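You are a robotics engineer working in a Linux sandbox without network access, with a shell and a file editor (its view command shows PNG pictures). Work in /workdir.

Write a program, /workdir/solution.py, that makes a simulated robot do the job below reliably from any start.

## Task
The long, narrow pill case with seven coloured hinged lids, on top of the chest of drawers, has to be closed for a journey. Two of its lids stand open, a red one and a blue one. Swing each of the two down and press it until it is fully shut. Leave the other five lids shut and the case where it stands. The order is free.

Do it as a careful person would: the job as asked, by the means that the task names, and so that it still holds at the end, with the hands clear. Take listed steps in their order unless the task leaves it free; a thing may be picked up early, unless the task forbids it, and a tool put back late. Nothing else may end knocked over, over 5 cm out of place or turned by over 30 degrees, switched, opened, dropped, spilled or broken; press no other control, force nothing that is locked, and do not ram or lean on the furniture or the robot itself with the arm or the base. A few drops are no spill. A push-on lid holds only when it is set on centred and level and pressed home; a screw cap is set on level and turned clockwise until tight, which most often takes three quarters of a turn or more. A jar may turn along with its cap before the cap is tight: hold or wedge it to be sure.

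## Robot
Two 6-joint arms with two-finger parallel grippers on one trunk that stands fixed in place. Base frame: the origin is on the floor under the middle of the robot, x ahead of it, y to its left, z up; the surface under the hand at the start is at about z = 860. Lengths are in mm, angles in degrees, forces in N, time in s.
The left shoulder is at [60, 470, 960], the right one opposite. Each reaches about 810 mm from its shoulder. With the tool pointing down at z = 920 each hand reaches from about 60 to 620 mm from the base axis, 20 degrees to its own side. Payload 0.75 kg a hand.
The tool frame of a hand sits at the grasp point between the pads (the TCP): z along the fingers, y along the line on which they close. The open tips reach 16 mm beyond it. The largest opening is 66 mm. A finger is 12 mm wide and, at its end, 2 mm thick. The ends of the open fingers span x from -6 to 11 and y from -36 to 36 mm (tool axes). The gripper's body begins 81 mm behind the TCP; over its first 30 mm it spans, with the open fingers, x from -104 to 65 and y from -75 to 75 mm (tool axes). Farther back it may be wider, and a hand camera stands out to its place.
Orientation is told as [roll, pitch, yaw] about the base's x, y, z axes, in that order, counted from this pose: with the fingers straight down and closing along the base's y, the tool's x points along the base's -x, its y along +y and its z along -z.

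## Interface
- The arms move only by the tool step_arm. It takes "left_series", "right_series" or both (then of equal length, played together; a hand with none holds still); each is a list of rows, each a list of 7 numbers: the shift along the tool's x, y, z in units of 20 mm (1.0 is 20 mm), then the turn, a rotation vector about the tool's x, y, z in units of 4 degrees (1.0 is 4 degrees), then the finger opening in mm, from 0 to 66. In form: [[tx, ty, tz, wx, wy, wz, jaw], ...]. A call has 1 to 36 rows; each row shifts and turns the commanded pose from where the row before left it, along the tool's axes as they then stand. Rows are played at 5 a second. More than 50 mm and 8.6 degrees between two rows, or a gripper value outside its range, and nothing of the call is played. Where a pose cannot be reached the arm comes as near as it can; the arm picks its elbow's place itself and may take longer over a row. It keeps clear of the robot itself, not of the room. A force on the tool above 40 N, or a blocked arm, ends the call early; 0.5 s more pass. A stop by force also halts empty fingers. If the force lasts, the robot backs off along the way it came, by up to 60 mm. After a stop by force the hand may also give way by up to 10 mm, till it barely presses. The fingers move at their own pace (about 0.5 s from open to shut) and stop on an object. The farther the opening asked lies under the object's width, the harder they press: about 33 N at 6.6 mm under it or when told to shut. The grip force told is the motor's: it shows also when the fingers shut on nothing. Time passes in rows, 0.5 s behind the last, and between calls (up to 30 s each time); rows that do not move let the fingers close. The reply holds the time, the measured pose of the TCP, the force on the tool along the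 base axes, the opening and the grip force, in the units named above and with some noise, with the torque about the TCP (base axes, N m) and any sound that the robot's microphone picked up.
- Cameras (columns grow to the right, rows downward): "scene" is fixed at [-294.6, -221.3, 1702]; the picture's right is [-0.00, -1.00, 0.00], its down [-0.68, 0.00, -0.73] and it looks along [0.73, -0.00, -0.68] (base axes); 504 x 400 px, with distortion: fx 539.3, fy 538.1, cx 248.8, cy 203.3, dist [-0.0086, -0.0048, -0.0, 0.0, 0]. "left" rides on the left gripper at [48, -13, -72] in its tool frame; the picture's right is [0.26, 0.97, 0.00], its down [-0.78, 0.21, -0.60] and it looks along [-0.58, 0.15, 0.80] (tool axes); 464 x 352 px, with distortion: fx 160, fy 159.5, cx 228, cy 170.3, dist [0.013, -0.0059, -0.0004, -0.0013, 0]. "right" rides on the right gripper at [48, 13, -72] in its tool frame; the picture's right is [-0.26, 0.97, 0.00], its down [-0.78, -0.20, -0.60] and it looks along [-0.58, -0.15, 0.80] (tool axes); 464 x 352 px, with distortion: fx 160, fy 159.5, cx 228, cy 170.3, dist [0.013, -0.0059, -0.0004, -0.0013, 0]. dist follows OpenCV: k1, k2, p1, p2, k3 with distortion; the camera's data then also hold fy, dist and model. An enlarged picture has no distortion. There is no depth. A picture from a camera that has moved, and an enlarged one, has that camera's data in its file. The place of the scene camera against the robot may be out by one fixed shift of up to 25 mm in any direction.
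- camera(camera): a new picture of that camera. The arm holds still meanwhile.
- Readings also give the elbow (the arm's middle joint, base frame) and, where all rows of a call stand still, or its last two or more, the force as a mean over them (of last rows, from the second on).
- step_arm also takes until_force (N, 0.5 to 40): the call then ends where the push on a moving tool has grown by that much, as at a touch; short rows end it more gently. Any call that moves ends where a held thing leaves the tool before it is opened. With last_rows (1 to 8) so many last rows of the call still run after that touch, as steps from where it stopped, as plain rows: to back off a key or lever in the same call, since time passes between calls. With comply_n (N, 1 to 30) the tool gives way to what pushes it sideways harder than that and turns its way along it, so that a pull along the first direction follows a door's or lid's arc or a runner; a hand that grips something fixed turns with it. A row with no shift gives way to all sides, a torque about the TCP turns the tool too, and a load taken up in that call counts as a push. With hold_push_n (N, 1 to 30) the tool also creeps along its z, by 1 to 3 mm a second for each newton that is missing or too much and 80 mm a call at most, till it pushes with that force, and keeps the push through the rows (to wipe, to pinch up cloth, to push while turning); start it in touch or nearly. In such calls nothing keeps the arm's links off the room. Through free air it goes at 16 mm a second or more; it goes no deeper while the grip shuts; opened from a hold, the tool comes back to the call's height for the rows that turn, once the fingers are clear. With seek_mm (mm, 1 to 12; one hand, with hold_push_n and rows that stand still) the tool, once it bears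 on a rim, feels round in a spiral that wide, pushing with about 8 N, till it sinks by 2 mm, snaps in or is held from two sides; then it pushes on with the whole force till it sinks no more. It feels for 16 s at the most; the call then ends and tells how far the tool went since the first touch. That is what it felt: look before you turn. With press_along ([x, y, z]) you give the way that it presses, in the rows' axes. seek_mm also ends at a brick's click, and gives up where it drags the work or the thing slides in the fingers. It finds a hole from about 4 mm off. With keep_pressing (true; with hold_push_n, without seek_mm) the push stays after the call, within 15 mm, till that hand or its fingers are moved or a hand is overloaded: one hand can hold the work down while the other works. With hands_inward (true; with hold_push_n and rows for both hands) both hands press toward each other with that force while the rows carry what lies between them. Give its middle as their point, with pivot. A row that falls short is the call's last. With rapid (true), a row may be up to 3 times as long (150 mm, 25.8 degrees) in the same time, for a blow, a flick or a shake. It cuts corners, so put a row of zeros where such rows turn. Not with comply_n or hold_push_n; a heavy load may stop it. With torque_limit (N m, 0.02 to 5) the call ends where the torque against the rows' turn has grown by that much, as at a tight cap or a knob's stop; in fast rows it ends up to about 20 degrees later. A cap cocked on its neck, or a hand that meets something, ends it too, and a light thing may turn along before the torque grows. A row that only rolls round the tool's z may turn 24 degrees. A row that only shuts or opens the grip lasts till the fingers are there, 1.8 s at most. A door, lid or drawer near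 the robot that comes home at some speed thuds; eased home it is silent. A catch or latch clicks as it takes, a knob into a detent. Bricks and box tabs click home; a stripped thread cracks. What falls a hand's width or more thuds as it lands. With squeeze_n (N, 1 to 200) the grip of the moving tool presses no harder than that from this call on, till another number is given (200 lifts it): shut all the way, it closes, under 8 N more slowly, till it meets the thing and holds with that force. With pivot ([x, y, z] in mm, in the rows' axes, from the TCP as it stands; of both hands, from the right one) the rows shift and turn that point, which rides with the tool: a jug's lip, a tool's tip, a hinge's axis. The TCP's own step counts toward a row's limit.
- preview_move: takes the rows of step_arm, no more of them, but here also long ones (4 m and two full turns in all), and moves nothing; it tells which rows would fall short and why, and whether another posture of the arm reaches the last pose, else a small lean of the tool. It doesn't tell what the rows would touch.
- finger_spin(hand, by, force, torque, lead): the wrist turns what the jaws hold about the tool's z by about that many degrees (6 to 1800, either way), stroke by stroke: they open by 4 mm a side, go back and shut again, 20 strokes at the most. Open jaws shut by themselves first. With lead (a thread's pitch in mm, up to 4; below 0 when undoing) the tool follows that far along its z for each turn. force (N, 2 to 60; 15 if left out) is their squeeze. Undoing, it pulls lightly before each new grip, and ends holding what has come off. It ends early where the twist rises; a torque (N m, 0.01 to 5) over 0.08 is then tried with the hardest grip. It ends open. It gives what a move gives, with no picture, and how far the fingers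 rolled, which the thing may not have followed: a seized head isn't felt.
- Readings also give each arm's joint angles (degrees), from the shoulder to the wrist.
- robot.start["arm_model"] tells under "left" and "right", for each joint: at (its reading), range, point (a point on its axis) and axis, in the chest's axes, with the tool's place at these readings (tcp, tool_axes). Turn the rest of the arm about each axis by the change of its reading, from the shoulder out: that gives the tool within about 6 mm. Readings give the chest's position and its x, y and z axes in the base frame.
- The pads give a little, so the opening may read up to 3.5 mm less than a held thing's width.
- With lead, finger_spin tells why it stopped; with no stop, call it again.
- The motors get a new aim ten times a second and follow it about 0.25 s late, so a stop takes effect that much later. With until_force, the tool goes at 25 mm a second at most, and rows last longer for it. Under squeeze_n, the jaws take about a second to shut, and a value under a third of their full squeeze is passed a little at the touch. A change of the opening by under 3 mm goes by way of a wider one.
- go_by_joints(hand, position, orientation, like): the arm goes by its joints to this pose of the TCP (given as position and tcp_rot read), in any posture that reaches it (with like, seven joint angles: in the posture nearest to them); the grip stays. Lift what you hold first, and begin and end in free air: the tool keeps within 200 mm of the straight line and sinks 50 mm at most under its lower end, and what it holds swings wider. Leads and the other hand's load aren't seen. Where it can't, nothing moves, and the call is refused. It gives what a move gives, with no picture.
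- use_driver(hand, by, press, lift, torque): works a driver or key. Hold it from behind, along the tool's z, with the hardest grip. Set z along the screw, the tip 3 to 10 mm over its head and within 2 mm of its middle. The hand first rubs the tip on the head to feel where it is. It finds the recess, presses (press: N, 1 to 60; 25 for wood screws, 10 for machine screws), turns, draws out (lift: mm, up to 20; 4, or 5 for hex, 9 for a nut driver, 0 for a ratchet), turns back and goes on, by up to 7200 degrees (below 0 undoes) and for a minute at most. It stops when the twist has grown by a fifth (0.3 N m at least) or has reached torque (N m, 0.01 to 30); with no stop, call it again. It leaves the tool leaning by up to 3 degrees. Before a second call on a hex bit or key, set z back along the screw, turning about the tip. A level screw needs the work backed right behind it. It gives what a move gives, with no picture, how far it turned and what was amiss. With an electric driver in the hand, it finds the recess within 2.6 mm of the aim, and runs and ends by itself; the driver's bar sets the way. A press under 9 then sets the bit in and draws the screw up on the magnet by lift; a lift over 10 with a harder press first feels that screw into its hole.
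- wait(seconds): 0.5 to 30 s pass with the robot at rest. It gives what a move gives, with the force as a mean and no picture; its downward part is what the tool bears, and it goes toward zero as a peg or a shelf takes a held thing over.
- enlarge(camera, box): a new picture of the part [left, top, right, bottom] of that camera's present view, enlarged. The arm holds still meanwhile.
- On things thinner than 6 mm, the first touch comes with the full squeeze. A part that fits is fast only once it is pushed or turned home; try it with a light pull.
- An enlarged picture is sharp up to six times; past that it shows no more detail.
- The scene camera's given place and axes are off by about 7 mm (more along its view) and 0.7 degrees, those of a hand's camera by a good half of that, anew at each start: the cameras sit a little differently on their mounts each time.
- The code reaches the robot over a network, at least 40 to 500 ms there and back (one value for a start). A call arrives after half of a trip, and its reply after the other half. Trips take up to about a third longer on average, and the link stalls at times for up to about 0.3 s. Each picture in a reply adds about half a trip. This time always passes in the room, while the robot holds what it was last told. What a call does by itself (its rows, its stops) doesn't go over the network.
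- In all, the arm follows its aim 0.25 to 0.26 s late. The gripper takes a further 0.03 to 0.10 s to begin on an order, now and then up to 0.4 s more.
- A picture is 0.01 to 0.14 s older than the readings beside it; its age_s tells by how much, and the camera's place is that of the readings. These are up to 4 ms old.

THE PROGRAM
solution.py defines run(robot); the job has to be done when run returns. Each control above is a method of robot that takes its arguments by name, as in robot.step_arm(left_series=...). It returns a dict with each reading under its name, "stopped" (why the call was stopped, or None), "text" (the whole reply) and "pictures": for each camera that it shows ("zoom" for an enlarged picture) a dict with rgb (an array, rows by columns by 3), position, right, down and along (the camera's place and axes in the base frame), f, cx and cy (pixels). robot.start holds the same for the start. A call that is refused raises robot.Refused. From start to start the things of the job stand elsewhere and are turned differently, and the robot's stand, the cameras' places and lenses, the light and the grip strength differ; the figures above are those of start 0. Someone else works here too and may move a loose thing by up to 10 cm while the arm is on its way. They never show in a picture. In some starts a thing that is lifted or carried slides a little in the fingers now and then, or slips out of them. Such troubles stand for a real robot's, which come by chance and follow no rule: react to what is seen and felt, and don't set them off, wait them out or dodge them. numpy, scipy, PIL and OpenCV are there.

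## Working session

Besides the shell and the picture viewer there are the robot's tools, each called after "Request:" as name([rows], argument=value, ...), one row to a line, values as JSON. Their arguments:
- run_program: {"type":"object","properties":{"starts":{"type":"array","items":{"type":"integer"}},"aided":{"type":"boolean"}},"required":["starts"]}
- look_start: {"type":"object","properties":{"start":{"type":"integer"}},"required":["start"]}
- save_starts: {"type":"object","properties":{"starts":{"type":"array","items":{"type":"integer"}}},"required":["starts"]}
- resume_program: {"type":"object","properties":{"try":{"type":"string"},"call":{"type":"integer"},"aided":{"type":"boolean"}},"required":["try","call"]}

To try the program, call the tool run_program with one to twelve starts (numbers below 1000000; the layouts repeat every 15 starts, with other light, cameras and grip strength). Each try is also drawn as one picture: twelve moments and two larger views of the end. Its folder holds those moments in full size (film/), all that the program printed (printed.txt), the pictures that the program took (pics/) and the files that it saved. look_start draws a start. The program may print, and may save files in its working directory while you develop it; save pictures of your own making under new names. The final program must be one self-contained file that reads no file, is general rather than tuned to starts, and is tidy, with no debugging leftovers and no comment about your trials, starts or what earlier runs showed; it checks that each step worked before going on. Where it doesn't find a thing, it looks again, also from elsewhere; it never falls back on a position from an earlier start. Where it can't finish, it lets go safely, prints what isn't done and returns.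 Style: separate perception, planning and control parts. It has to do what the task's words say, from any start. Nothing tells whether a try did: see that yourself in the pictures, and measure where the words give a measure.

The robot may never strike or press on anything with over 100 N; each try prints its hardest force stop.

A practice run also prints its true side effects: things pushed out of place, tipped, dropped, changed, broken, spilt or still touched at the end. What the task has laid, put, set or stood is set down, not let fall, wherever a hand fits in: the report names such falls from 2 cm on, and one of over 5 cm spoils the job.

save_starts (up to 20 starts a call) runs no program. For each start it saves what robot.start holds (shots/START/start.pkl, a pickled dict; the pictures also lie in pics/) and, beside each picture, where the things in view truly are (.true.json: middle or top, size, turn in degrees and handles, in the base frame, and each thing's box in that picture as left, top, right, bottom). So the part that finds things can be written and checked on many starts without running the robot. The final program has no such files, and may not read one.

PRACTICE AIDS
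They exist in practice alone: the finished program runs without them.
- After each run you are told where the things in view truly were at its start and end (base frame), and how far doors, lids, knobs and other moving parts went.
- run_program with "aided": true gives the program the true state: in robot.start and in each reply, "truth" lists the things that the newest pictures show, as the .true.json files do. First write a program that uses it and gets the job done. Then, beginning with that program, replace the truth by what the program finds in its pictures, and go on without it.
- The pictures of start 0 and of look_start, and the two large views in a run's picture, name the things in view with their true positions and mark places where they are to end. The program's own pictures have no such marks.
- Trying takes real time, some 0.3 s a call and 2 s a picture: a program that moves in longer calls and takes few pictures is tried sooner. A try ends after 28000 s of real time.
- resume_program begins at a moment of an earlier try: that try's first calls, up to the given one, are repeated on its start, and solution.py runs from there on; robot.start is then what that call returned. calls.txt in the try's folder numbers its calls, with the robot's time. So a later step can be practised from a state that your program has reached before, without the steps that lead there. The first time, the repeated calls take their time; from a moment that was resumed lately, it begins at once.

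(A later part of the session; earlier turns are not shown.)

```bash
cd /workdir; python3 -c "
import pickle,numpy as np,json
for s in list(range(14))+[15,16,17,18,19]:
    d=pickle.load(open(f'shots/{s}/start.pkl','rb'))
    m=d['arm_model']
    print(s,m['left']['point'][1],m['right']['point'][1],d['left_tcp_rot'],d['right_tcp_rot'],d['left_joint angles'],d['right_joint angles'])
    for h in ['left','right']:
        p=d['pictures'][h]; print('     ',p['f'],p['cx'],p['cy'],p['dist'],p['rgb'].shape)
"
python3 -c "
import pickle,numpy as np,cv2
ims=[]
for s in [1,2,3,4,5,6,7,8,9,10,11,12]:
    d=pickle.load(open(f'/workdir/shots/{s}/start.pkl','rb'))
    im=d['pictures']['right']['rgb'][:,:,::-1].copy()
    cv2.putText(im,str(s),(10,30),0,1,(0,255,255),2)
    ims.append(im)
cv2.imwrite(f'/workdir/pics/m0.png',np.vstack([np.hstack(ims[i*4:i*4+4]) for i in range(3)]))
"
```

```text
0 [60.0, 470.0, 0.0] [60.0, -470.0, 0.0] [-0.7, 2.1, 0.0] [0.0, 0.5, 0.1] [-19.5, 2.8, 0.0, 95.7, -0.1, 83.7, -19.5] [3.0, -9.9, 0.0, 99.1, 0.0, 91.3, 2.9]
      160.0 228.0 170.3 [ 0.013  -0.0059 -0.0004 -0.0013  0.    ] (352, 464, 3)
      160.0 228.0 170.3 [ 0.013  -0.0059 -0.0004 -0.0013  0.    ] (352, 464, 3)
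1 [60.0, 470.0, 0.0] [60.0, -470.0, 0.0] [0.8, 0.3, -0.2] [-0.4, 0.5, 0.1] [63.6, 36.8, 0.0, 40.4, 0.0, 103.6, 63.4] [31.6, -7.2, 0.0, 99.2, 0.0, 88.6, 31.5]
      160.0 228.0 170.3 [ 0.013  -0.0059 -0.0004 -0.0013  0.    ] (352, 464, 3)
      160.0 228.0 170.3 [ 0.013  -0.0059 -0.0004 -0.0013  0.    ] (352, 464, 3)
2 [60.0, 470.0, 0.0] [60.0, -470.0, 0.0] [0.6, 0.3, 0.0] [-0.4, 0.3, 0.0] [61.3, 25.3, 0.0, 48.9, 0.0, 106.5, 61.3] [49.3, 0.7, 0.0, 82.0, 0.0, 97.9, 49.3]
      160.0 228.0 170.3 [ 0.013  -0.0059 -0.0004 -0.0013  0.    ] (352, 464, 3)
      160.0 228.0 170.3 [ 0.013  -0.0059 -0.0004 -0.0013  0.    ] (352, 464, 3)
3 [60.0, 470.0, 0.0] [60.0, -470.0, 0.0] [0.6, 0.3, 0.0] [-0.5, 0.3, 0.1] [59.9, 12.4, 0.0, 70.5, 0.0, 97.7, 59.8] [50.3, 7.7, 0.0, 80.6, 0.0, 92.2, 50.1]
      160.0 228.0 170.3 [ 0.013  -0.0059 -0.0004 -0.0013  0.    ] (352, 464, 3)
      160.0 228.0 170.3 [ 0.013  -0.0059 -0.0004 -0.0013  0.    ] (352, 464, 3)
4 [60.0, 470.0, 0.0] [60.0, -470.0, 0.0] [0.7, 0.3, -0.1] [-0.1, 0.5, 0.0] [62.7, 35.6, 0.0, 32.7, 0.0, 112.5, 62.5] [16.3, -6.8, 0.0, 95.5, 0.1, 91.8, 16.3]
      160.0 228.0 170.3 [ 0.013  -0.0059 -0.0004 -0.0013  0.    ] (352, 464, 3)
      160.0 228.0 170.3 [ 0.013  -0.0059 -0.0004 -0.0013  0.    ] (352, 464, 3)
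5 [60.0, 470.0, 0.0] [60.0, -470.0, 0.0] [0.7, 0.4, -0.1] [-0.3, 0.4, 0.1] [64.0, 40.5, 0.0, 33.6, 0.1, 106.6, 63.9] [29.1, -3.7, 0.0, 83.2, 0.0, 101.0, 29.0]
      160.0 228.0 170.3 [ 0.013  -0.0059 -0.0004 -0.0013  0.    ] (352, 464, 3)
      160.0 228.0 170.3 [ 0.013  -0.0059 -0.0004 -0.0013  0.    ] (352, 464, 3)
6 [60.0, 470.0, 0.0] [60.0, -470.0, 0.0] [0.8, 0.4, -0.1] [0.0, 0.5, 0.1] [63.6, 40.3, 0.0, 29.7, 0.0, 111.0, 63.5] [5.1, -1.6, 0.0, 83.7, 0.0, 98.5, 5.0]
      160.0 228.0 170.3 [ 0.013  -0.0059 -0.0004 -0.0013  0.    ] (352, 464, 3)
      160.0 228.0 170.3 [ 0.013  -0.0059 -0.0004 -0.0013  0.    ] (352, 464, 3)
7 [60.0, 470.0, 0.0] [60.0, -470.0, 0.0] [0.7, 0.4, 0.0] [-0.5, 0.3, 0.1] [61.6, 26.0, 0.0, 52.0, 0.1, 102.8, 61.6] [49.3, -0.3, 0.0, 81.8, -0.1, 99.1, 49.1]
      160.0 228.0 170.3 [ 0.013  -0.0059 -0.0004 -0.0013  0.    ] (352, 464, 3)
      160.0 228.0 170.3 [ 0.013  -0.0059 -0.0004 -0.0013  0.    ] (352, 464, 3)
8 [60.0, 470.0, 0.0] [60.0, -470.0, 0.0] [0.8, 0.5, 0.0] [-0.4, 0.4, 0.0] [56.8, 47.8, 0.0, 19.9, 0.0, 113.2, 56.8] [49.2, 1.4, 0.0, 72.0, 0.1, 107.3, 49.1]
      160.0 228.0 170.3 [ 0.013  -0.0059 -0.0004 -0.0013  0.    ] (352, 464, 3)
      160.0 228.0 170.3 [ 0.013  -0.0059 -0.0004 -0.0013  0.    ] (352, 464, 3)
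9 [60.0, 470.0, 0.0] [60.0, -470.0, 0.0] [0.6, 0.5, -0.1] [-0.5, 0.5, 0.0] [61.3, 25.3, 0.0, 48.6, 0.2, 107.0, 61.2] [41.3, 10.2, 0.0, 82.2, 0.0, 88.4, 41.2]
      160.0 228.0 170.3 [ 0.013  -0.0059 -0.0004 -0.0013  0.    ] (352, 464, 3)
      160.0 228.0 170.3 [ 0.013  -0.0059 -0.0004 -0.0013  0.    ] (352, 464, 3)
10 [60.0, 470.0, 0.0] [60.0, -470.0, 0.0] [0.6, 0.4, -0.1] [-0.3, 0.4, 0.1] [61.9, 28.5, 0.0, 45.7, 0.1, 106.6, 61.8] [33.1, -2.9, 0.0, 89.1, 0.0, 94.4, 33.0]
      160.0 228.0 170.3 [ 0.013  -0.0059 -0.0004 -0.0013  0.    ] (352, 464, 3)
      160.0 228.0 170.3 [ 0.013  -0.0059 -0.0004 -0.0013  0.    ] (352, 464, 3)
11 [60.0, 470.0, 0.0] [60.0, -470.0, 0.0] [0.7, 0.5, -0.2] [-0.3, 0.5, 0.1] [56.1, 40.1, 0.0, 34.5, 0.1, 106.3, 56.0] [29.2, -10.2, 0.0, 85.3, 0.0, 105.5, 29.0]
      160.0 228.0 170.3 [ 0.013  -0.0059 -0.0004 -0.0013  0.    ] (352, 464, 3)
      160.0 228.0 170.3 [ 0.013  -0.0059 -0.0004 -0.0013  0.    ] (352, 464, 3)
12 [60.0, 470.0, 0.0] [60.0, -470.0, 0.0] [0.7, 0.6, -0.1] [-0.3, 0.4, 0.1] [55.8, 38.0, 0.0, 38.2, 0.1, 104.7, 55.7] [32.1, -1.5, 0.0, 89.4, 0.0, 92.7, 32.0]
      160.0 228.0 170.3 [ 0.013  -0.0059 -0.0004 -0.0013  0.    ] (352, 464, 3)
      160.0 228.0 170.3 [ 0.013  -0.0059 -0.0004 -0.0013  0.    ] (352, 464, 3)
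13 [60.0, 470.0, 0.0] [60.0, -470.0, 0.0] [0.7, 0.3, 0.0] [-0.2, 0.4, 0.0] [62.4, 30.9, 0.0, 44.6, 0.0, 105.3, 62.3] [35.3, 2.2, 0.0, 81.4, 0.1, 96.9, 35.2]
      160.0 228.0 170.3 [ 0.013  -0.0059 -0.0004 -0.0013  0.    ] (352, 464, 3)
      160.0 228.0 170.3 [ 0.013  -0.0059 -0.0004 -0.0013  0.    ] (352, 464, 3)
15 [60.0, 470.0, 0.0] [60.0, -470.0, 0.0] [0.7, 0.4, 0.0] [-0.3, 0.3, 0.0] [63.4, 35.1, 0.0, 43.4, 0.1, 102.4, 63.3] [36.1, -13.1, 0.0, 90.0, 0.0, 103.6, 36.0]
      160.0 228.0 170.3 [ 0.013  -0.0059 -0.0004 -0.0013  0.    ] (352, 464, 3)
      160.0 228.0 170.3 [ 0.013  -0.0059 -0.0004 -0.0013  0.    ] (352, 464, 3)
16 [60.0, 470.0, 0.0] [60.0, -470.0, 0.0] [0.8, 0.3, 0.0] [-0.2, 0.4, 0.1] [64.6, 47.4, 0.0, 20.8, 0.0, 112.7, 64.5] [24.1, -16.6, 0.0, 98.2, 0.0, 98.8, 24.0]
      160.0 228.0 170.3 [ 0.013  -0.0059 -0.0004 -0.0013  0.    ] (352, 464, 3)
      160.0 228.0 170.3 [ 0.013  -0.0059 -0.0004 -0.0013  0.    ] (352, 464, 3)
17 [60.0, 470.0, 0.0] [60.0, -470.0, 0.0] [0.6, 0.4, -0.1] [-0.2, 0.4, 0.0] [54.7, 31.4, 0.0, 49.7, 0.0, 99.7, 54.6] [22.7, -4.1, 0.0, 89.0, 0.0, 95.6, 22.6]
      160.0 228.0 170.3 [ 0.013  -0.0059 -0.0004 -0.0013  0.    ] (352, 464, 3)
      160.0 228.0 170.3 [ 0.013  -0.0059 -0.0004 -0.0013  0.    ] (352, 464, 3)
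18 [60.0, 470.0, 0.0] [60.0, -470.0, 0.0] [0.6, 0.4, 0.0] [-0.4, 0.4, 0.1] [52.8, 21.4, 0.0, 65.9, 0.0, 93.5, 52.8] [50.7, 10.6, 0.0, 81.4, 0.1, 88.6, 50.5]
      160.0 228.0 170.3 [ 0.013  -0.0059 -0.0004 -0.0013  0.    ] (352, 464, 3)
      160.0 228.0 170.3 [ 0.013  -0.0059 -0.0004 -0.0013  0.    ] (352, 464, 3)
19 [60.0, 470.0, 0.0] [60.0, -470.0, 0.0] [0.8, 0.3, -0.2] [-0.2, 0.6, 0.1] [63.8, 38.0, 0.0, 38.3, 0.0, 104.6, 63.6] [26.8, 5.3, 0.0, 88.5, 0.1, 86.9, 26.7]
      160.0 228.0 170.3 [ 0.013  -0.0059 -0.0004 -0.0013  0.    ] (352, 464, 3)
      160.0 228.0 170.3 [ 0.013  -0.0059 -0.0004 -0.0013  0.    ] (352, 464, 3)
```

View /workdir/pics/m0.png

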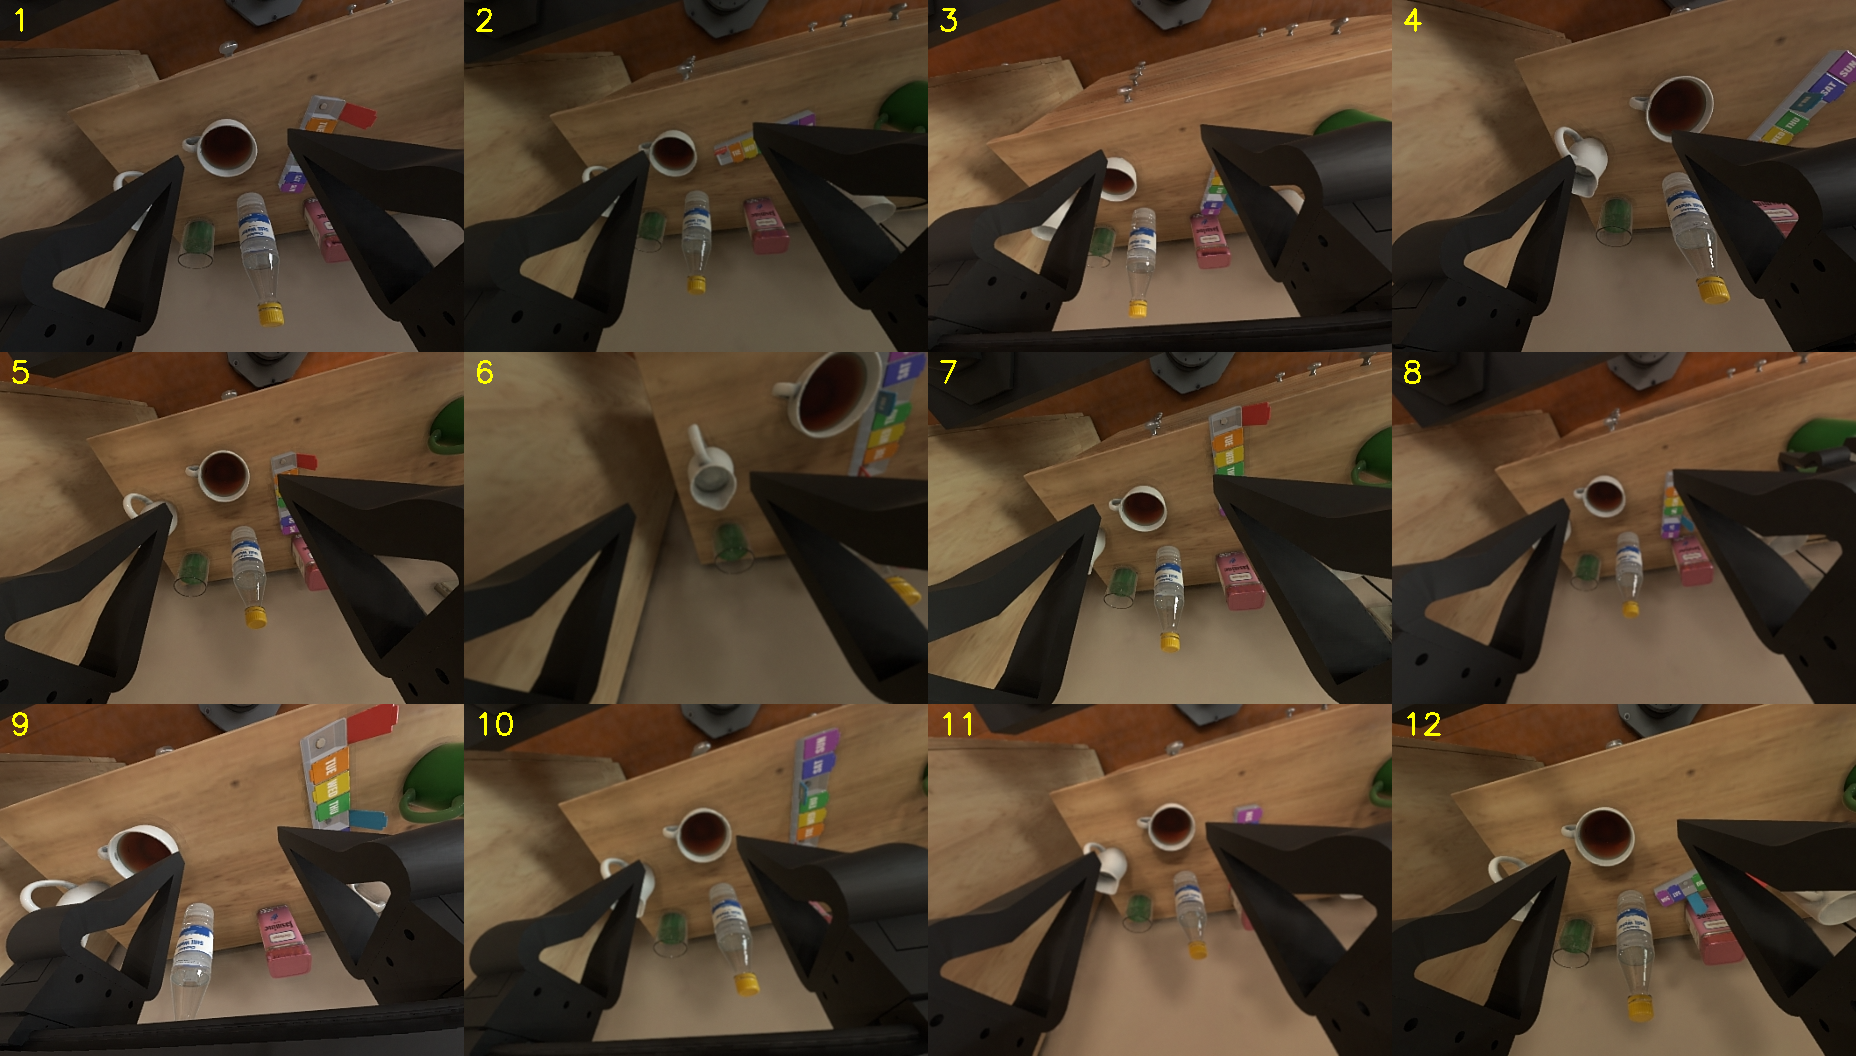

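```bash
cd /workdir; cat > /tmp/a.py <<'E'
import pickle,numpy as np,json
from scipy.spatial.transform import Rotation as Rot
np.set_printoptions(precision=3,suppress=True)
R0=np.diag([-1.,1,-1])
for s in list(range(14))+[15,16,17,18,19]:
    d=pickle.load(open(f'shots/{s}/start.pkl','rb'))
    for h in ['right','left']:
        R=Rot.from_euler('xyz',d[h+'_tcp_rot'],degrees=True).as_matrix()@R0
        p=d['pictures'][h]
        print(s,h,np.round(R.T@(p['position']-d[h+'_position']),1),R.T@p['along'],R.T@p['right'], np.abs(R-np.array(d['arm_model'][h]['tool_axes']).T).max().round(4))
E
python3 /tmp/a.py
```

```text
0 right [ 49.   12.2 -71.6] [-0.577 -0.155  0.802] [-0.257  0.966  0.001] 0.0006
0 left [ 48.7 -13.4 -71.5] [-0.578  0.152  0.802] [0.256 0.967 0.001] 0.0008
1 right [ 47.3  13.2 -71.9] [-0.576 -0.151  0.803] [-0.256  0.967 -0.001] 0.0004
1 left [ 47.5 -12.7 -71.6] [-0.575  0.154  0.803] [ 0.257  0.966 -0.001] 0.0006
2 right [ 47.5  12.2 -71.5] [-0.577 -0.154  0.802] [-0.257  0.966 -0.   ] 0.0003
2 left [ 47.9 -13.7 -71.8] [-0.578  0.152  0.802] [ 0.254  0.967 -0.001] 0.0007
3 right [ 47.6  11.8 -71.8] [-0.578 -0.152  0.802] [-0.255  0.967 -0.   ] 0.0008
3 left [ 48.1 -13.6 -71.7] [-0.578  0.152  0.802] [0.255 0.967 0.001] 0.0008
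4 right [ 47.2  13.  -71.8] [-0.576 -0.151  0.803] [-0.256  0.967 -0.001] 0.0006
4 left [ 47.4 -12.6 -71.5] [-0.576  0.154  0.803] [ 0.256  0.967 -0.002] 0.0006
5 right [ 47.5  12.5 -71.6] [-0.577 -0.152  0.802] [-0.257  0.967 -0.001] 0.0003
5 left [ 47.3 -13.  -71.6] [-0.577  0.153  0.802] [ 0.255  0.967 -0.001] 0.0005
6 right [ 47.5  13.5 -71.6] [-0.577 -0.153  0.802] [-0.256  0.967  0.   ] 0.0006
6 left [ 47.5 -12.3 -71.2] [-0.578  0.153  0.802] [ 0.255  0.967 -0.   ] 0.0005
7 right [ 49.3  12.  -71.6] [-0.576 -0.153  0.803] [-0.257  0.966 -0.   ] 0.0005
7 left [ 49.1 -13.1 -71.5] [-0.577  0.152  0.802] [ 0.255  0.967 -0.   ] 0.0003
8 right [ 47.7  13.  -72.1] [-0.577 -0.151  0.802] [-0.255  0.967 -0.001] 0.0005
8 left [ 47.7 -12.6 -72. ] [-0.577  0.153  0.802] [0.257 0.966 0.   ] 0.0006
9 right [ 47.5  12.2 -72. ] [-0.575 -0.152  0.804] [-0.256  0.967  0.   ] 0.0008
9 left [ 47.7 -13.9 -71.6] [-0.576  0.154  0.803] [ 0.256  0.967 -0.002] 0.0008
10 right [ 47.1  12.6 -67.6] [-0.577 -0.153  0.802] [-0.255  0.967 -0.   ] 0.0006
10 left [ 49.2 -12.1 -71.3] [-0.577  0.153  0.802] [0.257 0.967 0.   ] 0.0004
11 right [ 47.5  13.9 -71.4] [-0.576 -0.154  0.803] [-0.257  0.966  0.001] 0.0007
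11 left [ 47.5 -12.6 -71.1] [-0.576  0.153  0.803] [ 0.256  0.967 -0.001] 0.0009
12 right [ 49.1  13.6 -71.6] [-0.576 -0.154  0.803] [-0.257  0.966  0.001] 0.0008
12 left [ 48.7 -12.3 -71.5] [-0.577  0.152  0.803] [0.256 0.967 0.   ] 0.0005
13 right [ 47.3  12.5 -71.6] [-0.576 -0.154  0.803] [-0.257  0.966  0.   ] 0.0004
13 left [ 47.4 -13.1 -71.4] [-0.576  0.152  0.803] [ 0.255  0.967 -0.   ] 0.0008
15 right [ 48.7  13.7 -71.9] [-0.578 -0.151  0.802] [-0.256  0.967 -0.002] 0.0004
15 left [ 48.4 -12.1 -71.7] [-0.577  0.154  0.802] [ 0.256  0.967 -0.001] 0.0006
16 right [ 49.   12.9 -71.8] [-0.576 -0.152  0.803] [-0.256  0.967  0.   ] 0.0003
16 left [ 48.9 -12.5 -71.7] [-0.575  0.152  0.804] [ 0.255  0.967 -0.   ] 0.0008
17 right [ 48.5  11.7 -71.5] [-0.576 -0.152  0.804] [-0.255  0.967  0.   ] 0.0008
17 left [ 48.6 -13.7 -71.2] [-0.576  0.154  0.803] [ 0.256  0.967 -0.001] 0.0008
18 right [ 49.3  13.5 -71.6] [-0.577 -0.153  0.802] [-0.255  0.967  0.   ] 0.0008
18 left [ 48.6 -12.1 -71.7] [-0.577  0.152  0.802] [0.256 0.967 0.001] 0.0002
19 right [ 47.7  13.3 -72.1] [-0.577 -0.152  0.802] [-0.256  0.967 -0.001] 0.0008
19 left [ 47.7 -12.8 -72. ] [-0.576  0.154  0.803] [ 0.257  0.966 -0.001] 0.0009
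```

Request:
look_start(start=12)

```text
time: 0.0
left_position: [351.6, 39.7, 1031.1]
left_tcp_rot: [0.7, 0.6, -0.1]
left_wrist_force: [0.6, -1.7, 0.6]
left_ft_torque: [-0.03, -0.07, -0.05]
left_gripper_width: 65.9
left_grip_force: 0.1
left_joint angles: [55.8, 38.0, 0.0, 38.2, 0.1, 104.7, 55.7]
left_elbow: [191.9, 277.4, 1160.7]
right_position: [356.1, -284.4, 1073.0]
right_tcp_rot: [-0.3, 0.4, 0.1]
right_wrist_force: [-0.2, 0.8, -0.3]
right_ft_torque: [-0.05, 0.02, 0.03]
right_gripper_width: 65.9
right_grip_force: 0.1
right_joint angles: [32.1, -1.5, 0.0, 89.4, 0.0, 92.7, 32.0]
right_elbow: [103.9, -442.0, 1262.5]
chest position: [-0.0, -0.0, 959.9]
chest axes: [[1.0, 0.0, 0.0], [0.0, 1.0, 0.0], [0.0, 0.0, 1.0]]
pictures: runs/002_start12/pics/000_scene.png, runs/002_start12/pics/000_right.png, runs/002_start12/pics/000_left.png
```

View /workdir/runs/002_start12/pics/000_scene.png

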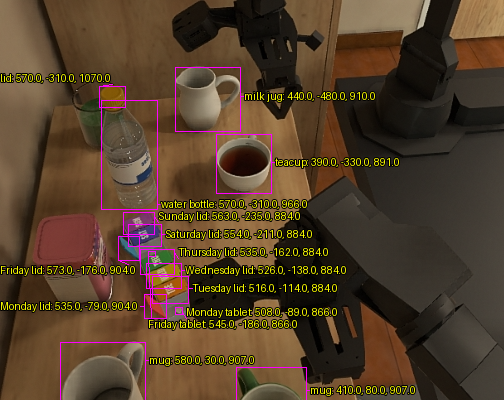

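```bash
cd /workdir; cat > /tmp/a.py <<'E'
import json,glob,numpy as np
# all things across all pics by layout
for s in list(range(14)):
    th={}
    for k in [s,s+15]:
        for f in glob.glob(f'shots/{k}/pics/*.true.json'):
            for t in json.load(open(f))['things']:
                if 'day' in t['name']: continue
                th[(t['name'],round(t['centre'][0]/20),round(t['centre'][1]/20))]=t
    print(s)
    for k,t in sorted(th.items()):
        if s in(1,) or t['name'] in('pill box','water bottle','tea tin','top chest drawer'): print('    ',{a:b for a,b in t.items() if a not in('box','handles')})
E
python3 /tmp/a.py
```

```text
0
     {'name': 'pill box', 'centre': [449.0, -209.0, 871.0], 'size': [184.0, 42.0, 22.0], 'yaw': -51.0, 'tilt': 0, 'foot_top_z': [860.0, 882.0]}
     {'name': 'top chest drawer', 'centre': [495.0, -50.0, 731.0], 'moves': 'slides', 'axis': [-1.0, 0.0, 0.0], 'now': 0.0, 'shut_open': [0.0, 343.0]}
     {'name': 'water bottle', 'centre': [620.0, -360.0, 966.0], 'size': [64.0, 64.0, 213.0], 'yaw': -90.0, 'tilt': 0, 'foot_top_z': [860.0, 1073.0]}
1
     {'name': 'lid', 'centre': [570.0, -310.0, 1070.0], 'size': [32.0, 32.0, 13.0], 'yaw': -90.0, 'tilt': 0, 'foot_top_z': [1063.0, 1076.0]}
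     {'name': 'milk jug', 'centre': [440.0, -480.0, 910.0], 'size': [115.0, 75.0, 100.0], 'yaw': -170.0, 'tilt': 0, 'foot_top_z': [860.0, 960.0]}
     {'name': 'mug', 'centre': [410.0, 80.0, 907.0], 'size': [116.0, 78.0, 95.0], 'yaw': -70.0, 'tilt': 0, 'foot_top_z': [860.0, 955.0]}
     {'name': 'mug', 'centre': [580.0, 30.0, 907.0], 'size': [116.0, 78.0, 95.0], 'yaw': -120.0, 'tilt': 0, 'foot_top_z': [860.0, 955.0]}
     {'name': 'pill box', 'centre': [459.0, -188.0, 871.0], 'size': [184.0, 42.0, 22.0], 'yaw': -22.0, 'tilt': 0, 'foot_top_z': [860.0, 882.0]}
     {'name': 'teacup', 'centre': [390.0, -330.0, 891.0], 'size': [112.0, 86.0, 62.0], 'yaw': -110.0, 'tilt': 0, 'foot_top_z': [860.0, 922.0]}
     {'name': 'teaspoon', 'centre': [350.0, 250.0, 867.0], 'size': [140.0, 29.0, 14.0], 'yaw': 100.0, 'tilt': 0, 'foot_top_z': [860.0, 874.0]}
     {'name': 'top chest drawer', 'centre': [445.0, 0.0, 731.0], 'moves': 'slides', 'axis': [-1.0, 0.0, 0.0], 'now': 0.0, 'shut_open': [0.0, 343.0]}
     {'name': 'water bottle', 'centre': [570.0, -310.0, 966.0], 'size': [64.0, 64.0, 213.0], 'yaw': -90.0, 'tilt': 0, 'foot_top_z': [860.0, 1073.0]}
2
     {'name': 'pill box', 'centre': [419.0, -98.0, 871.0], 'size': [184.0, 42.0, 22.0], 'yaw': 102.0, 'tilt': 0, 'foot_top_z': [860.0, 882.0]}
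     {'name': 'water bottle', 'centre': [570.0, -260.0, 966.0], 'size': [64.0, 64.0, 213.0], 'yaw': -90.0, 'tilt': 0, 'foot_top_z': [860.0, 1073.0]}
3
     {'name': 'pill box', 'centre': [542.0, -63.0, 871.0], 'size': [184.0, 42.0, 22.0], 'yaw': -14.0, 'tilt': 0, 'foot_top_z': [860.0, 882.0]}
     {'name': 'water bottle', 'centre': [620.0, -260.0, 966.0], 'size': [64.0, 64.0, 213.0], 'yaw': -90.0, 'tilt': 0, 'foot_top_z': [860.0, 1073.0]}
4
     {'name': 'pill box', 'centre': [453.0, -140.0, 871.0], 'size': [184.0, 42.0, 22.0], 'yaw': 147.0, 'tilt': 0, 'foot_top_z': [860.0, 882.0]}
     {'name': 'water bottle', 'centre': [570.0, -310.0, 966.0], 'size': [64.0, 64.0, 213.0], 'yaw': -90.0, 'tilt': 0, 'foot_top_z': [860.0, 1073.0]}
5
     {'name': 'pill box', 'centre': [483.0, -198.0, 871.0], 'size': [184.0, 42.0, 22.0], 'yaw': 4.0, 'tilt': 0, 'foot_top_z': [860.0, 882.0]}
     {'name': 'water bottle', 'centre': [570.0, -310.0, 966.0], 'size': [64.0, 64.0, 213.0], 'yaw': -90.0, 'tilt': 0, 'foot_top_z': [860.0, 1073.0]}
6
     {'name': 'pill box', 'centre': [441.0, -165.0, 871.0], 'size': [184.0, 42.0, 22.0], 'yaw': -175.0, 'tilt': 0, 'foot_top_z': [860.0, 882.0]}
     {'name': 'water bottle', 'centre': [570.0, -260.0, 966.0], 'size': [64.0, 64.0, 213.0], 'yaw': -90.0, 'tilt': 0, 'foot_top_z': [860.0, 1073.0]}
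7
     {'name': 'pill box', 'centre': [371.0, -104.0, 871.0], 'size': [184.0, 42.0, 22.0], 'yaw': 3.0, 'tilt': 0, 'foot_top_z': [860.0, 882.0]}
     {'name': 'water bottle', 'centre': [570.0, -260.0, 966.0], 'size': [64.0, 64.0, 213.0], 'yaw': -90.0, 'tilt': 0, 'foot_top_z': [860.0, 1073.0]}
8
     {'name': 'pill box', 'centre': [487.0, -124.0, 871.0], 'size': [184.0, 42.0, 22.0], 'yaw': -10.0, 'tilt': 0, 'foot_top_z': [860.0, 882.0]}
     {'name': 'top chest drawer', 'centre': [445.0, 50.0, 731.0], 'moves': 'slides', 'axis': [-1.0, 0.0, 0.0], 'now': 0.0, 'shut_open': [0.0, 343.0]}
9
     {'name': 'pill box', 'centre': [403.0, -50.0, 871.0], 'size': [184.0, 42.0, 22.0], 'yaw': 10.0, 'tilt': 0, 'foot_top_z': [860.0, 882.0]}
     {'name': 'tea tin', 'centre': [640.0, -150.0, 916.0], 'size': [74.0, 74.0, 113.0], 'yaw': -90.0, 'tilt': 0, 'foot_top_z': [860.0, 973.0]}
     {'name': 'water bottle', 'centre': [570.0, -310.0, 966.0], 'size': [64.0, 64.0, 213.0], 'yaw': -90.0, 'tilt': 0, 'foot_top_z': [860.0, 1073.0]}
10
     {'name': 'pill box', 'centre': [400.0, -81.0, 871.0], 'size': [184.0, 42.0, 22.0], 'yaw': -180.0, 'tilt': 0, 'foot_top_z': [860.0, 882.0]}
     {'name': 'water bottle', 'centre': [570.0, -260.0, 966.0], 'size': [64.0, 64.0, 213.0], 'yaw': -90.0, 'tilt': 0, 'foot_top_z': [860.0, 1073.0]}
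11
     {'name': 'pill box', 'centre': [494.0, -169.0, 871.0], 'size': [184.0, 42.0, 22.0], 'yaw': 177.0, 'tilt': 0, 'foot_top_z': [860.0, 882.0]}
     {'name': 'top chest drawer', 'centre': [445.0, 0.0, 731.0], 'moves': 'slides', 'axis': [-1.0, 0.0, 0.0], 'now': 0.0, 'shut_open': [0.0, 343.0]}
12
     {'name': 'water bottle', 'centre': [570.0, -310.0, 966.0], 'size': [64.0, 64.0, 213.0], 'yaw': -90.0, 'tilt': 0, 'foot_top_z': [860.0, 1073.0]}
13
     {'name': 'pill box', 'centre': [422.0, -124.0, 871.0], 'size': [184.0, 42.0, 22.0], 'yaw': -135.0, 'tilt': 0, 'foot_top_z': [860.0, 882.0]}
     {'name': 'water bottle', 'centre': [570.0, -310.0, 966.0], 'size': [64.0, 64.0, 213.0], 'yaw': -90.0, 'tilt': 0, 'foot_top_z': [860.0, 1073.0]}
```

```bash
cd /workdir; cat > solution.py <<'E'
import numpy as np, pickle, time
from scipy.spatial.transform import Rotation as Rot
R0=np.diag([-1.,1,-1])
np.set_printoptions(precision=1,suppress=True)
LOG=[]
def pose(r,h):
    return np.array(r[h+'_position'],float), Rot.from_euler('xyz',r[h+'_tcp_rot'],degrees=True).as_matrix()@R0
def rows_to(p,R,p1,R1,jaw,step=25,ang=6):
    rv=Rot.from_matrix(R.T@R1).as_rotvec()
    n=int(max(1,np.ceil(np.linalg.norm(p1-p)/step),np.ceil(np.degrees(np.linalg.norm(rv))/ang)))
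    rows=[]
    for i in range(n):
        Ri=R@Rot.from_rotvec(rv*i/n).as_matrix()
        rows.append(list(Ri.T@(p1-p)/n/20)+list(np.degrees(rv)/n/4)+[jaw])
    return rows
def run(robot):
    st=robot.start
    cmd={h:pose(st,h) for h in('left','right')}
    def log(tag,r):
        LOG.append((tag,r))
        if 'right_position' in r:
            print(tag,r['time'],'pos',r['right_position'],'cmd',cmd['right'][0],r['right_tcp_rot'],'F',r['right_wrist_force'],r['stopped'],list(r.get('pictures',{})))
        else: print(tag,list(r), r['text'])
        if 'truth' in r:
            t=r['truth']; t=t['things'] if isinstance(t,dict) else t
            print('     ',[(x['name'],x.get('now'),x['centre'],x.get('yaw')) for x in t if x['name'] in('Monday lid','Friday lid','pill box')])
        return r
    def go(h,p,R,jaw,step=25,tag='go',**k):
        rows=rows_to(*cmd[h],np.array(p,float),R,jaw,step)
        r=robot.step_arm(**{h+'_series':rows},**k)
        cmd[h]=(np.array(p,float),R)
        return log(tag,r)
    T={x['name']:x for x in (st['truth']['things'] if isinstance(st['truth'],dict) else st['truth'])}
    r=go('left',[300,300,1150],R0,66)
    print(r['text'])
    box=T['pill box']; a=np.radians(box['yaw'])
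    ex=np.array([np.cos(a),np.sin(a),0]); ey=np.array([-np.sin(a),np.cos(a),0]); ez=np.array([0,0,1.])
    R=Rot.from_euler('z',a).as_matrix()@R0
    r=go('right',np.array(box['centre'])+[-60,0,200],R,66)
    r=log('cam',robot.camera(camera='right'))
    r=go('right',cmd['right'][0],R,0)
    r=log('cam',robot.camera(camera='right'))
    r=log('enl',robot.enlarge(camera='right',box=[112,40,344,216]))
    print({k:v for k,v in r['pictures']['zoom'].items() if k!='rgb'},r['pictures']['zoom']['rgb'].shape)
    for name in('Monday lid','Friday lid'):
        pv=np.array(T[name]['pivot'])
        def tcp(y,z): return pv+ey*y+ez*(z+16)
        go('right',tcp(35,80),R,0)
        log('cam',robot.camera(camera='right'))
        go('right',tcp(35,33),R,0,step=10)
        log('cam',robot.camera(camera='right'))
        log('cam',robot.enlarge(camera='scene',box=[200,150,420,350]))
        for y,z in[(15,33),(0,33),(-15,30),(-27,20),(-32,10),(-32,3),(-32,-3),(-32,-8),(-32,-13)]:
            go('right',tcp(y,z),R,0,step=5,tag=f'{y},{z}')
            log('cam',robot.camera(camera='right'))
        log('cam',robot.enlarge(camera='scene',box=[200,150,420,350]))
        go('right',tcp(-32,80),R,0)
        log('cam',robot.camera(camera='right'))
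    pickle.dump(LOG,open('log.pkl','wb'))
E
```

```text
(no output)
```

Request:
run_program(starts=[1], aided=true)

```text
start 1: the program ran to its end; ended at 40 s after 58 calls; force stops 0; side effects: none; picture: runs/003_start1/film.png
truly, at the start (base frame, mm): Monday lid middle [397.0, -132.0, 904.0], turned to 110.0 degrees (shut 0.0, open 125.0); Friday lid middle [494.0, -170.0, 904.0], turned to 110.0 degrees (shut 0.0, open 125.0); teacup middle [390.0, -330.0, 891.0], turned -110.0 degrees; mug middle [410.0, 80.0, 907.0], turned -70.0 degrees; Tuesday lid middle [410.0, -170.0, 884.0], turned to -0.0 degrees (shut 0.0, open 125.0); Wednesday lid middle [434.0, -179.0, 884.0], turned to -0.0 degrees (shut 0.0, open 125.0); Thursday lid middle [459.0, -189.0, 884.0], turned to -0.0 degrees (shut 0.0, open 125.0); lid middle [570.0, -310.0, 1070.0], turned -90.0 degrees; Monday tablet middle [386.0, -159.0, 866.0], turned -13.0 degrees; pill box middle [459.0, -188.0, 871.0], turned -22.0 degrees; Saturday lid middle [507.0, -208.0, 884.0], turned to -0.0 degrees (shut 0.0, open 125.0); water bottle middle [570.0, -310.0, 966.0], turned -90.0 degrees; milk jug middle [440.0, -480.0, 910.0], turned -170.0 degrees; Sunday lid middle [531.0, -218.0, 884.0], turned to -0.0 degrees (shut 0.0, open 125.0); teaspoon middle [350.0, 250.0, 867.0], turned 100.0 degrees; mug middle [580.0, 30.0, 907.0], turned -120.0 degrees
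truly, at the end (base frame, mm): Monday lid middle [388.0, -161.0, 884.0], turned to -0.0 degrees (shut 0.0, open 125.0); Friday lid middle [484.0, -199.0, 884.0], turned to -0.0 degrees (shut 0.0, open 125.0); Thursday lid middle [460.0, -190.0, 884.0], turned to -0.0 degrees (shut 0.0, open 125.0); Saturday lid middle [508.0, -209.0, 884.0], turned to -0.0 degrees (shut 0.0, open 125.0); Wednesday lid middle [436.0, -180.0, 884.0], turned to -0.0 degrees (shut 0.0, open 125.0); Sunday lid middle [532.0, -219.0, 884.0], turned to -0.0 degrees (shut 0.0, open 125.0); pill box middle [460.0, -189.0, 871.0], turned -22.0 degrees; Tuesday lid middle [412.0, -170.0, 884.0], turned to -0.0 degrees (shut 0.0, open 125.0); Monday tablet middle [388.0, -160.0, 866.0], turned -14.0 degrees; water bottle middle [570.0, -310.0, 966.0], turned -90.0 degrees; teacup middle [390.0, -330.0, 891.0], turned -110.0 degrees; lid middle [640.0, -150.0, 967.0], turned -90.0 degrees; lid middle [570.0, -310.0, 1070.0], turned -90.0 degrees; tea tin middle [640.0, -150.0, 916.0], turned -90.0 degrees; kettle lid middle [541.0, 345.0, 1075.0], turned to -0.0 degrees (shut 0.0, open 82.0); mug middle [580.0, 30.0, 907.0], turned -120.0 degrees
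truly, parts that move: Monday lid turns from 0 (shut) to 125 (open) degrees: 110 at the start, -0 to 110 on the way, -0 at the end; Friday lid turns from 0 (shut) to 125 (open) degrees: 110 at the start, -0 to 110.1 on the way, -0 at the end; Tuesday lid turns from 0 (shut) to 125 (open) degrees: -0 at the start, -0 to -0 on the way, -0 at the end; Wednesday lid turns from 0 (shut) to 125 (open) degrees: -0 at the start, -0 to -0 on the way, -0 at the end; Thursday lid turns from 0 (shut) to 125 (open) degrees: -0 at the start, -0 to -0 on the way, -0 at the end; Saturday lid turns from 0 (shut) to 125 (open) degrees: -0 at the start, -0 to -0 on the way, -0 at the end; Sunday lid turns from 0 (shut) to 125 (open) degrees: -0 at the start, -0 to -0 on the way, -0 at the end; kettle lid turns from 0 (shut) to 82 (open) degrees: -0 at the start, -0 to -0 on the way, -0 at the end
opped', 'text', 'taken', 'truth', 'pictures'] taken
      [('Monday lid', -0.0, [387.0, -161.0, 884.0], None), ('Friday lid', -0.0, [483.0, -200.0, 884.0], None), ('pill box', None, [460.0, -189.0, 871.0], -22.0)]
-32,-3 36.5 pos [478.5, -204.4, 901.0] cmd [ 479.  -207.7  896. ] [0.3, -0.1, -21.9] F [9.4, 10.0, 12.9] None []
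      [('Monday lid', -0.0, [387.0, -161.0, 884.0], None), ('Friday lid', -0.0, [483.0, -200.0, 884.0], None), ('pill box', None, [460.0, -189.0, 871.0], -22.0)]
cam ['stopped', 'text', 'taken', 'truth', 'pictures'] taken
      [('Monday lid', -0.0, [387.0, -161.0, 884.0], None), ('Friday lid', -0.0, [483.0, -200.0, 884.0], None), ('pill box', None, [460.0, -189.0, 871.0], -22.0)]
-32,-8 37.4 pos [478.7, -204.3, 901.0] cmd [ 479.  -207.7  891. ] [0.6, -0.3, -21.9] F [7.5, 6.5, 15.7] None []
      [('Monday lid', -0.0, [387.0, -161.0, 884.0], None), ('Friday lid', -0.0, [484.0, -199.0, 884.0], None), ('pill box', None, [460.0, -189.0, 871.0], -22.0)]
cam ['stopped', 'text', 'taken', 'truth', 'pictures'] taken
      [('Monday lid', -0.0, [387.0, -161.0, 884.0], None), ('Friday lid', -0.0, [484.0, -199.0, 884.0], None), ('pill box', None, [460.0, -189.0, 871.0], -22.0)]
-32,-13 38.4 pos [479.0, -204.3, 900.8] cmd [ 479.  -207.7  886. ] [0.9, -0.4, -21.9] F [4.6, 4.4, 19.9] None []
      [('Monday lid', -0.0, [387.0, -161.0, 884.0], None), ('Friday lid', -0.0, [484.0, -199.0, 884.0], None), ('pill box', None, [460.0, -189.0, 871.0], -22.0)]
cam ['stopped', 'text', 'taken', 'truth', 'pictures'] taken
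      [('Monday lid', -0.0, [387.0, -161.0, 884.0], None), ('Friday lid', -0.0, [484.0, -199.0, 884.0], None), ('pill box', None, [460.0, -189.0, 871.0], -22.0)]
cam ['stopped', 'text', '1.97 times; it has an f, cx and cy of its own', 'truth', 'pictures'] 1.97 times; it has an f, cx and cy of its own
      [('Monday lid', -0.0, [387.0, -161.0, 884.0], None), ('Friday lid', -0.0, [484.0, -199.0, 884.0], None), ('pill box', None, [460.0, -189.0, 871.0], -22.0)]
go 40.0 pos [477.3, -208.0, 959.7] cmd [ 479.  -207.7  979. ] [-1.6, 1.3, -22.1] F [-1.4, -1.0, -8.3] None []
      [('Monday lid', -0.0, [388.0, -161.0, 884.0], None), ('Friday lid', -0.0, [484.0, -199.0, 884.0], None), ('pill box', None, [460.0, -189.0, 871.0], -22.0)]
cam ['stopped', 'text', 'taken', 'truth', 'pictures'] taken
      [('Monday lid', -0.0, [388.0, -161.0, 884.0], None), ('Friday lid', -0.0, [484.0, -199.0, 884.0], None), ('pill box', None, [460.0, -189.0, 871.0], -22.0)]
```

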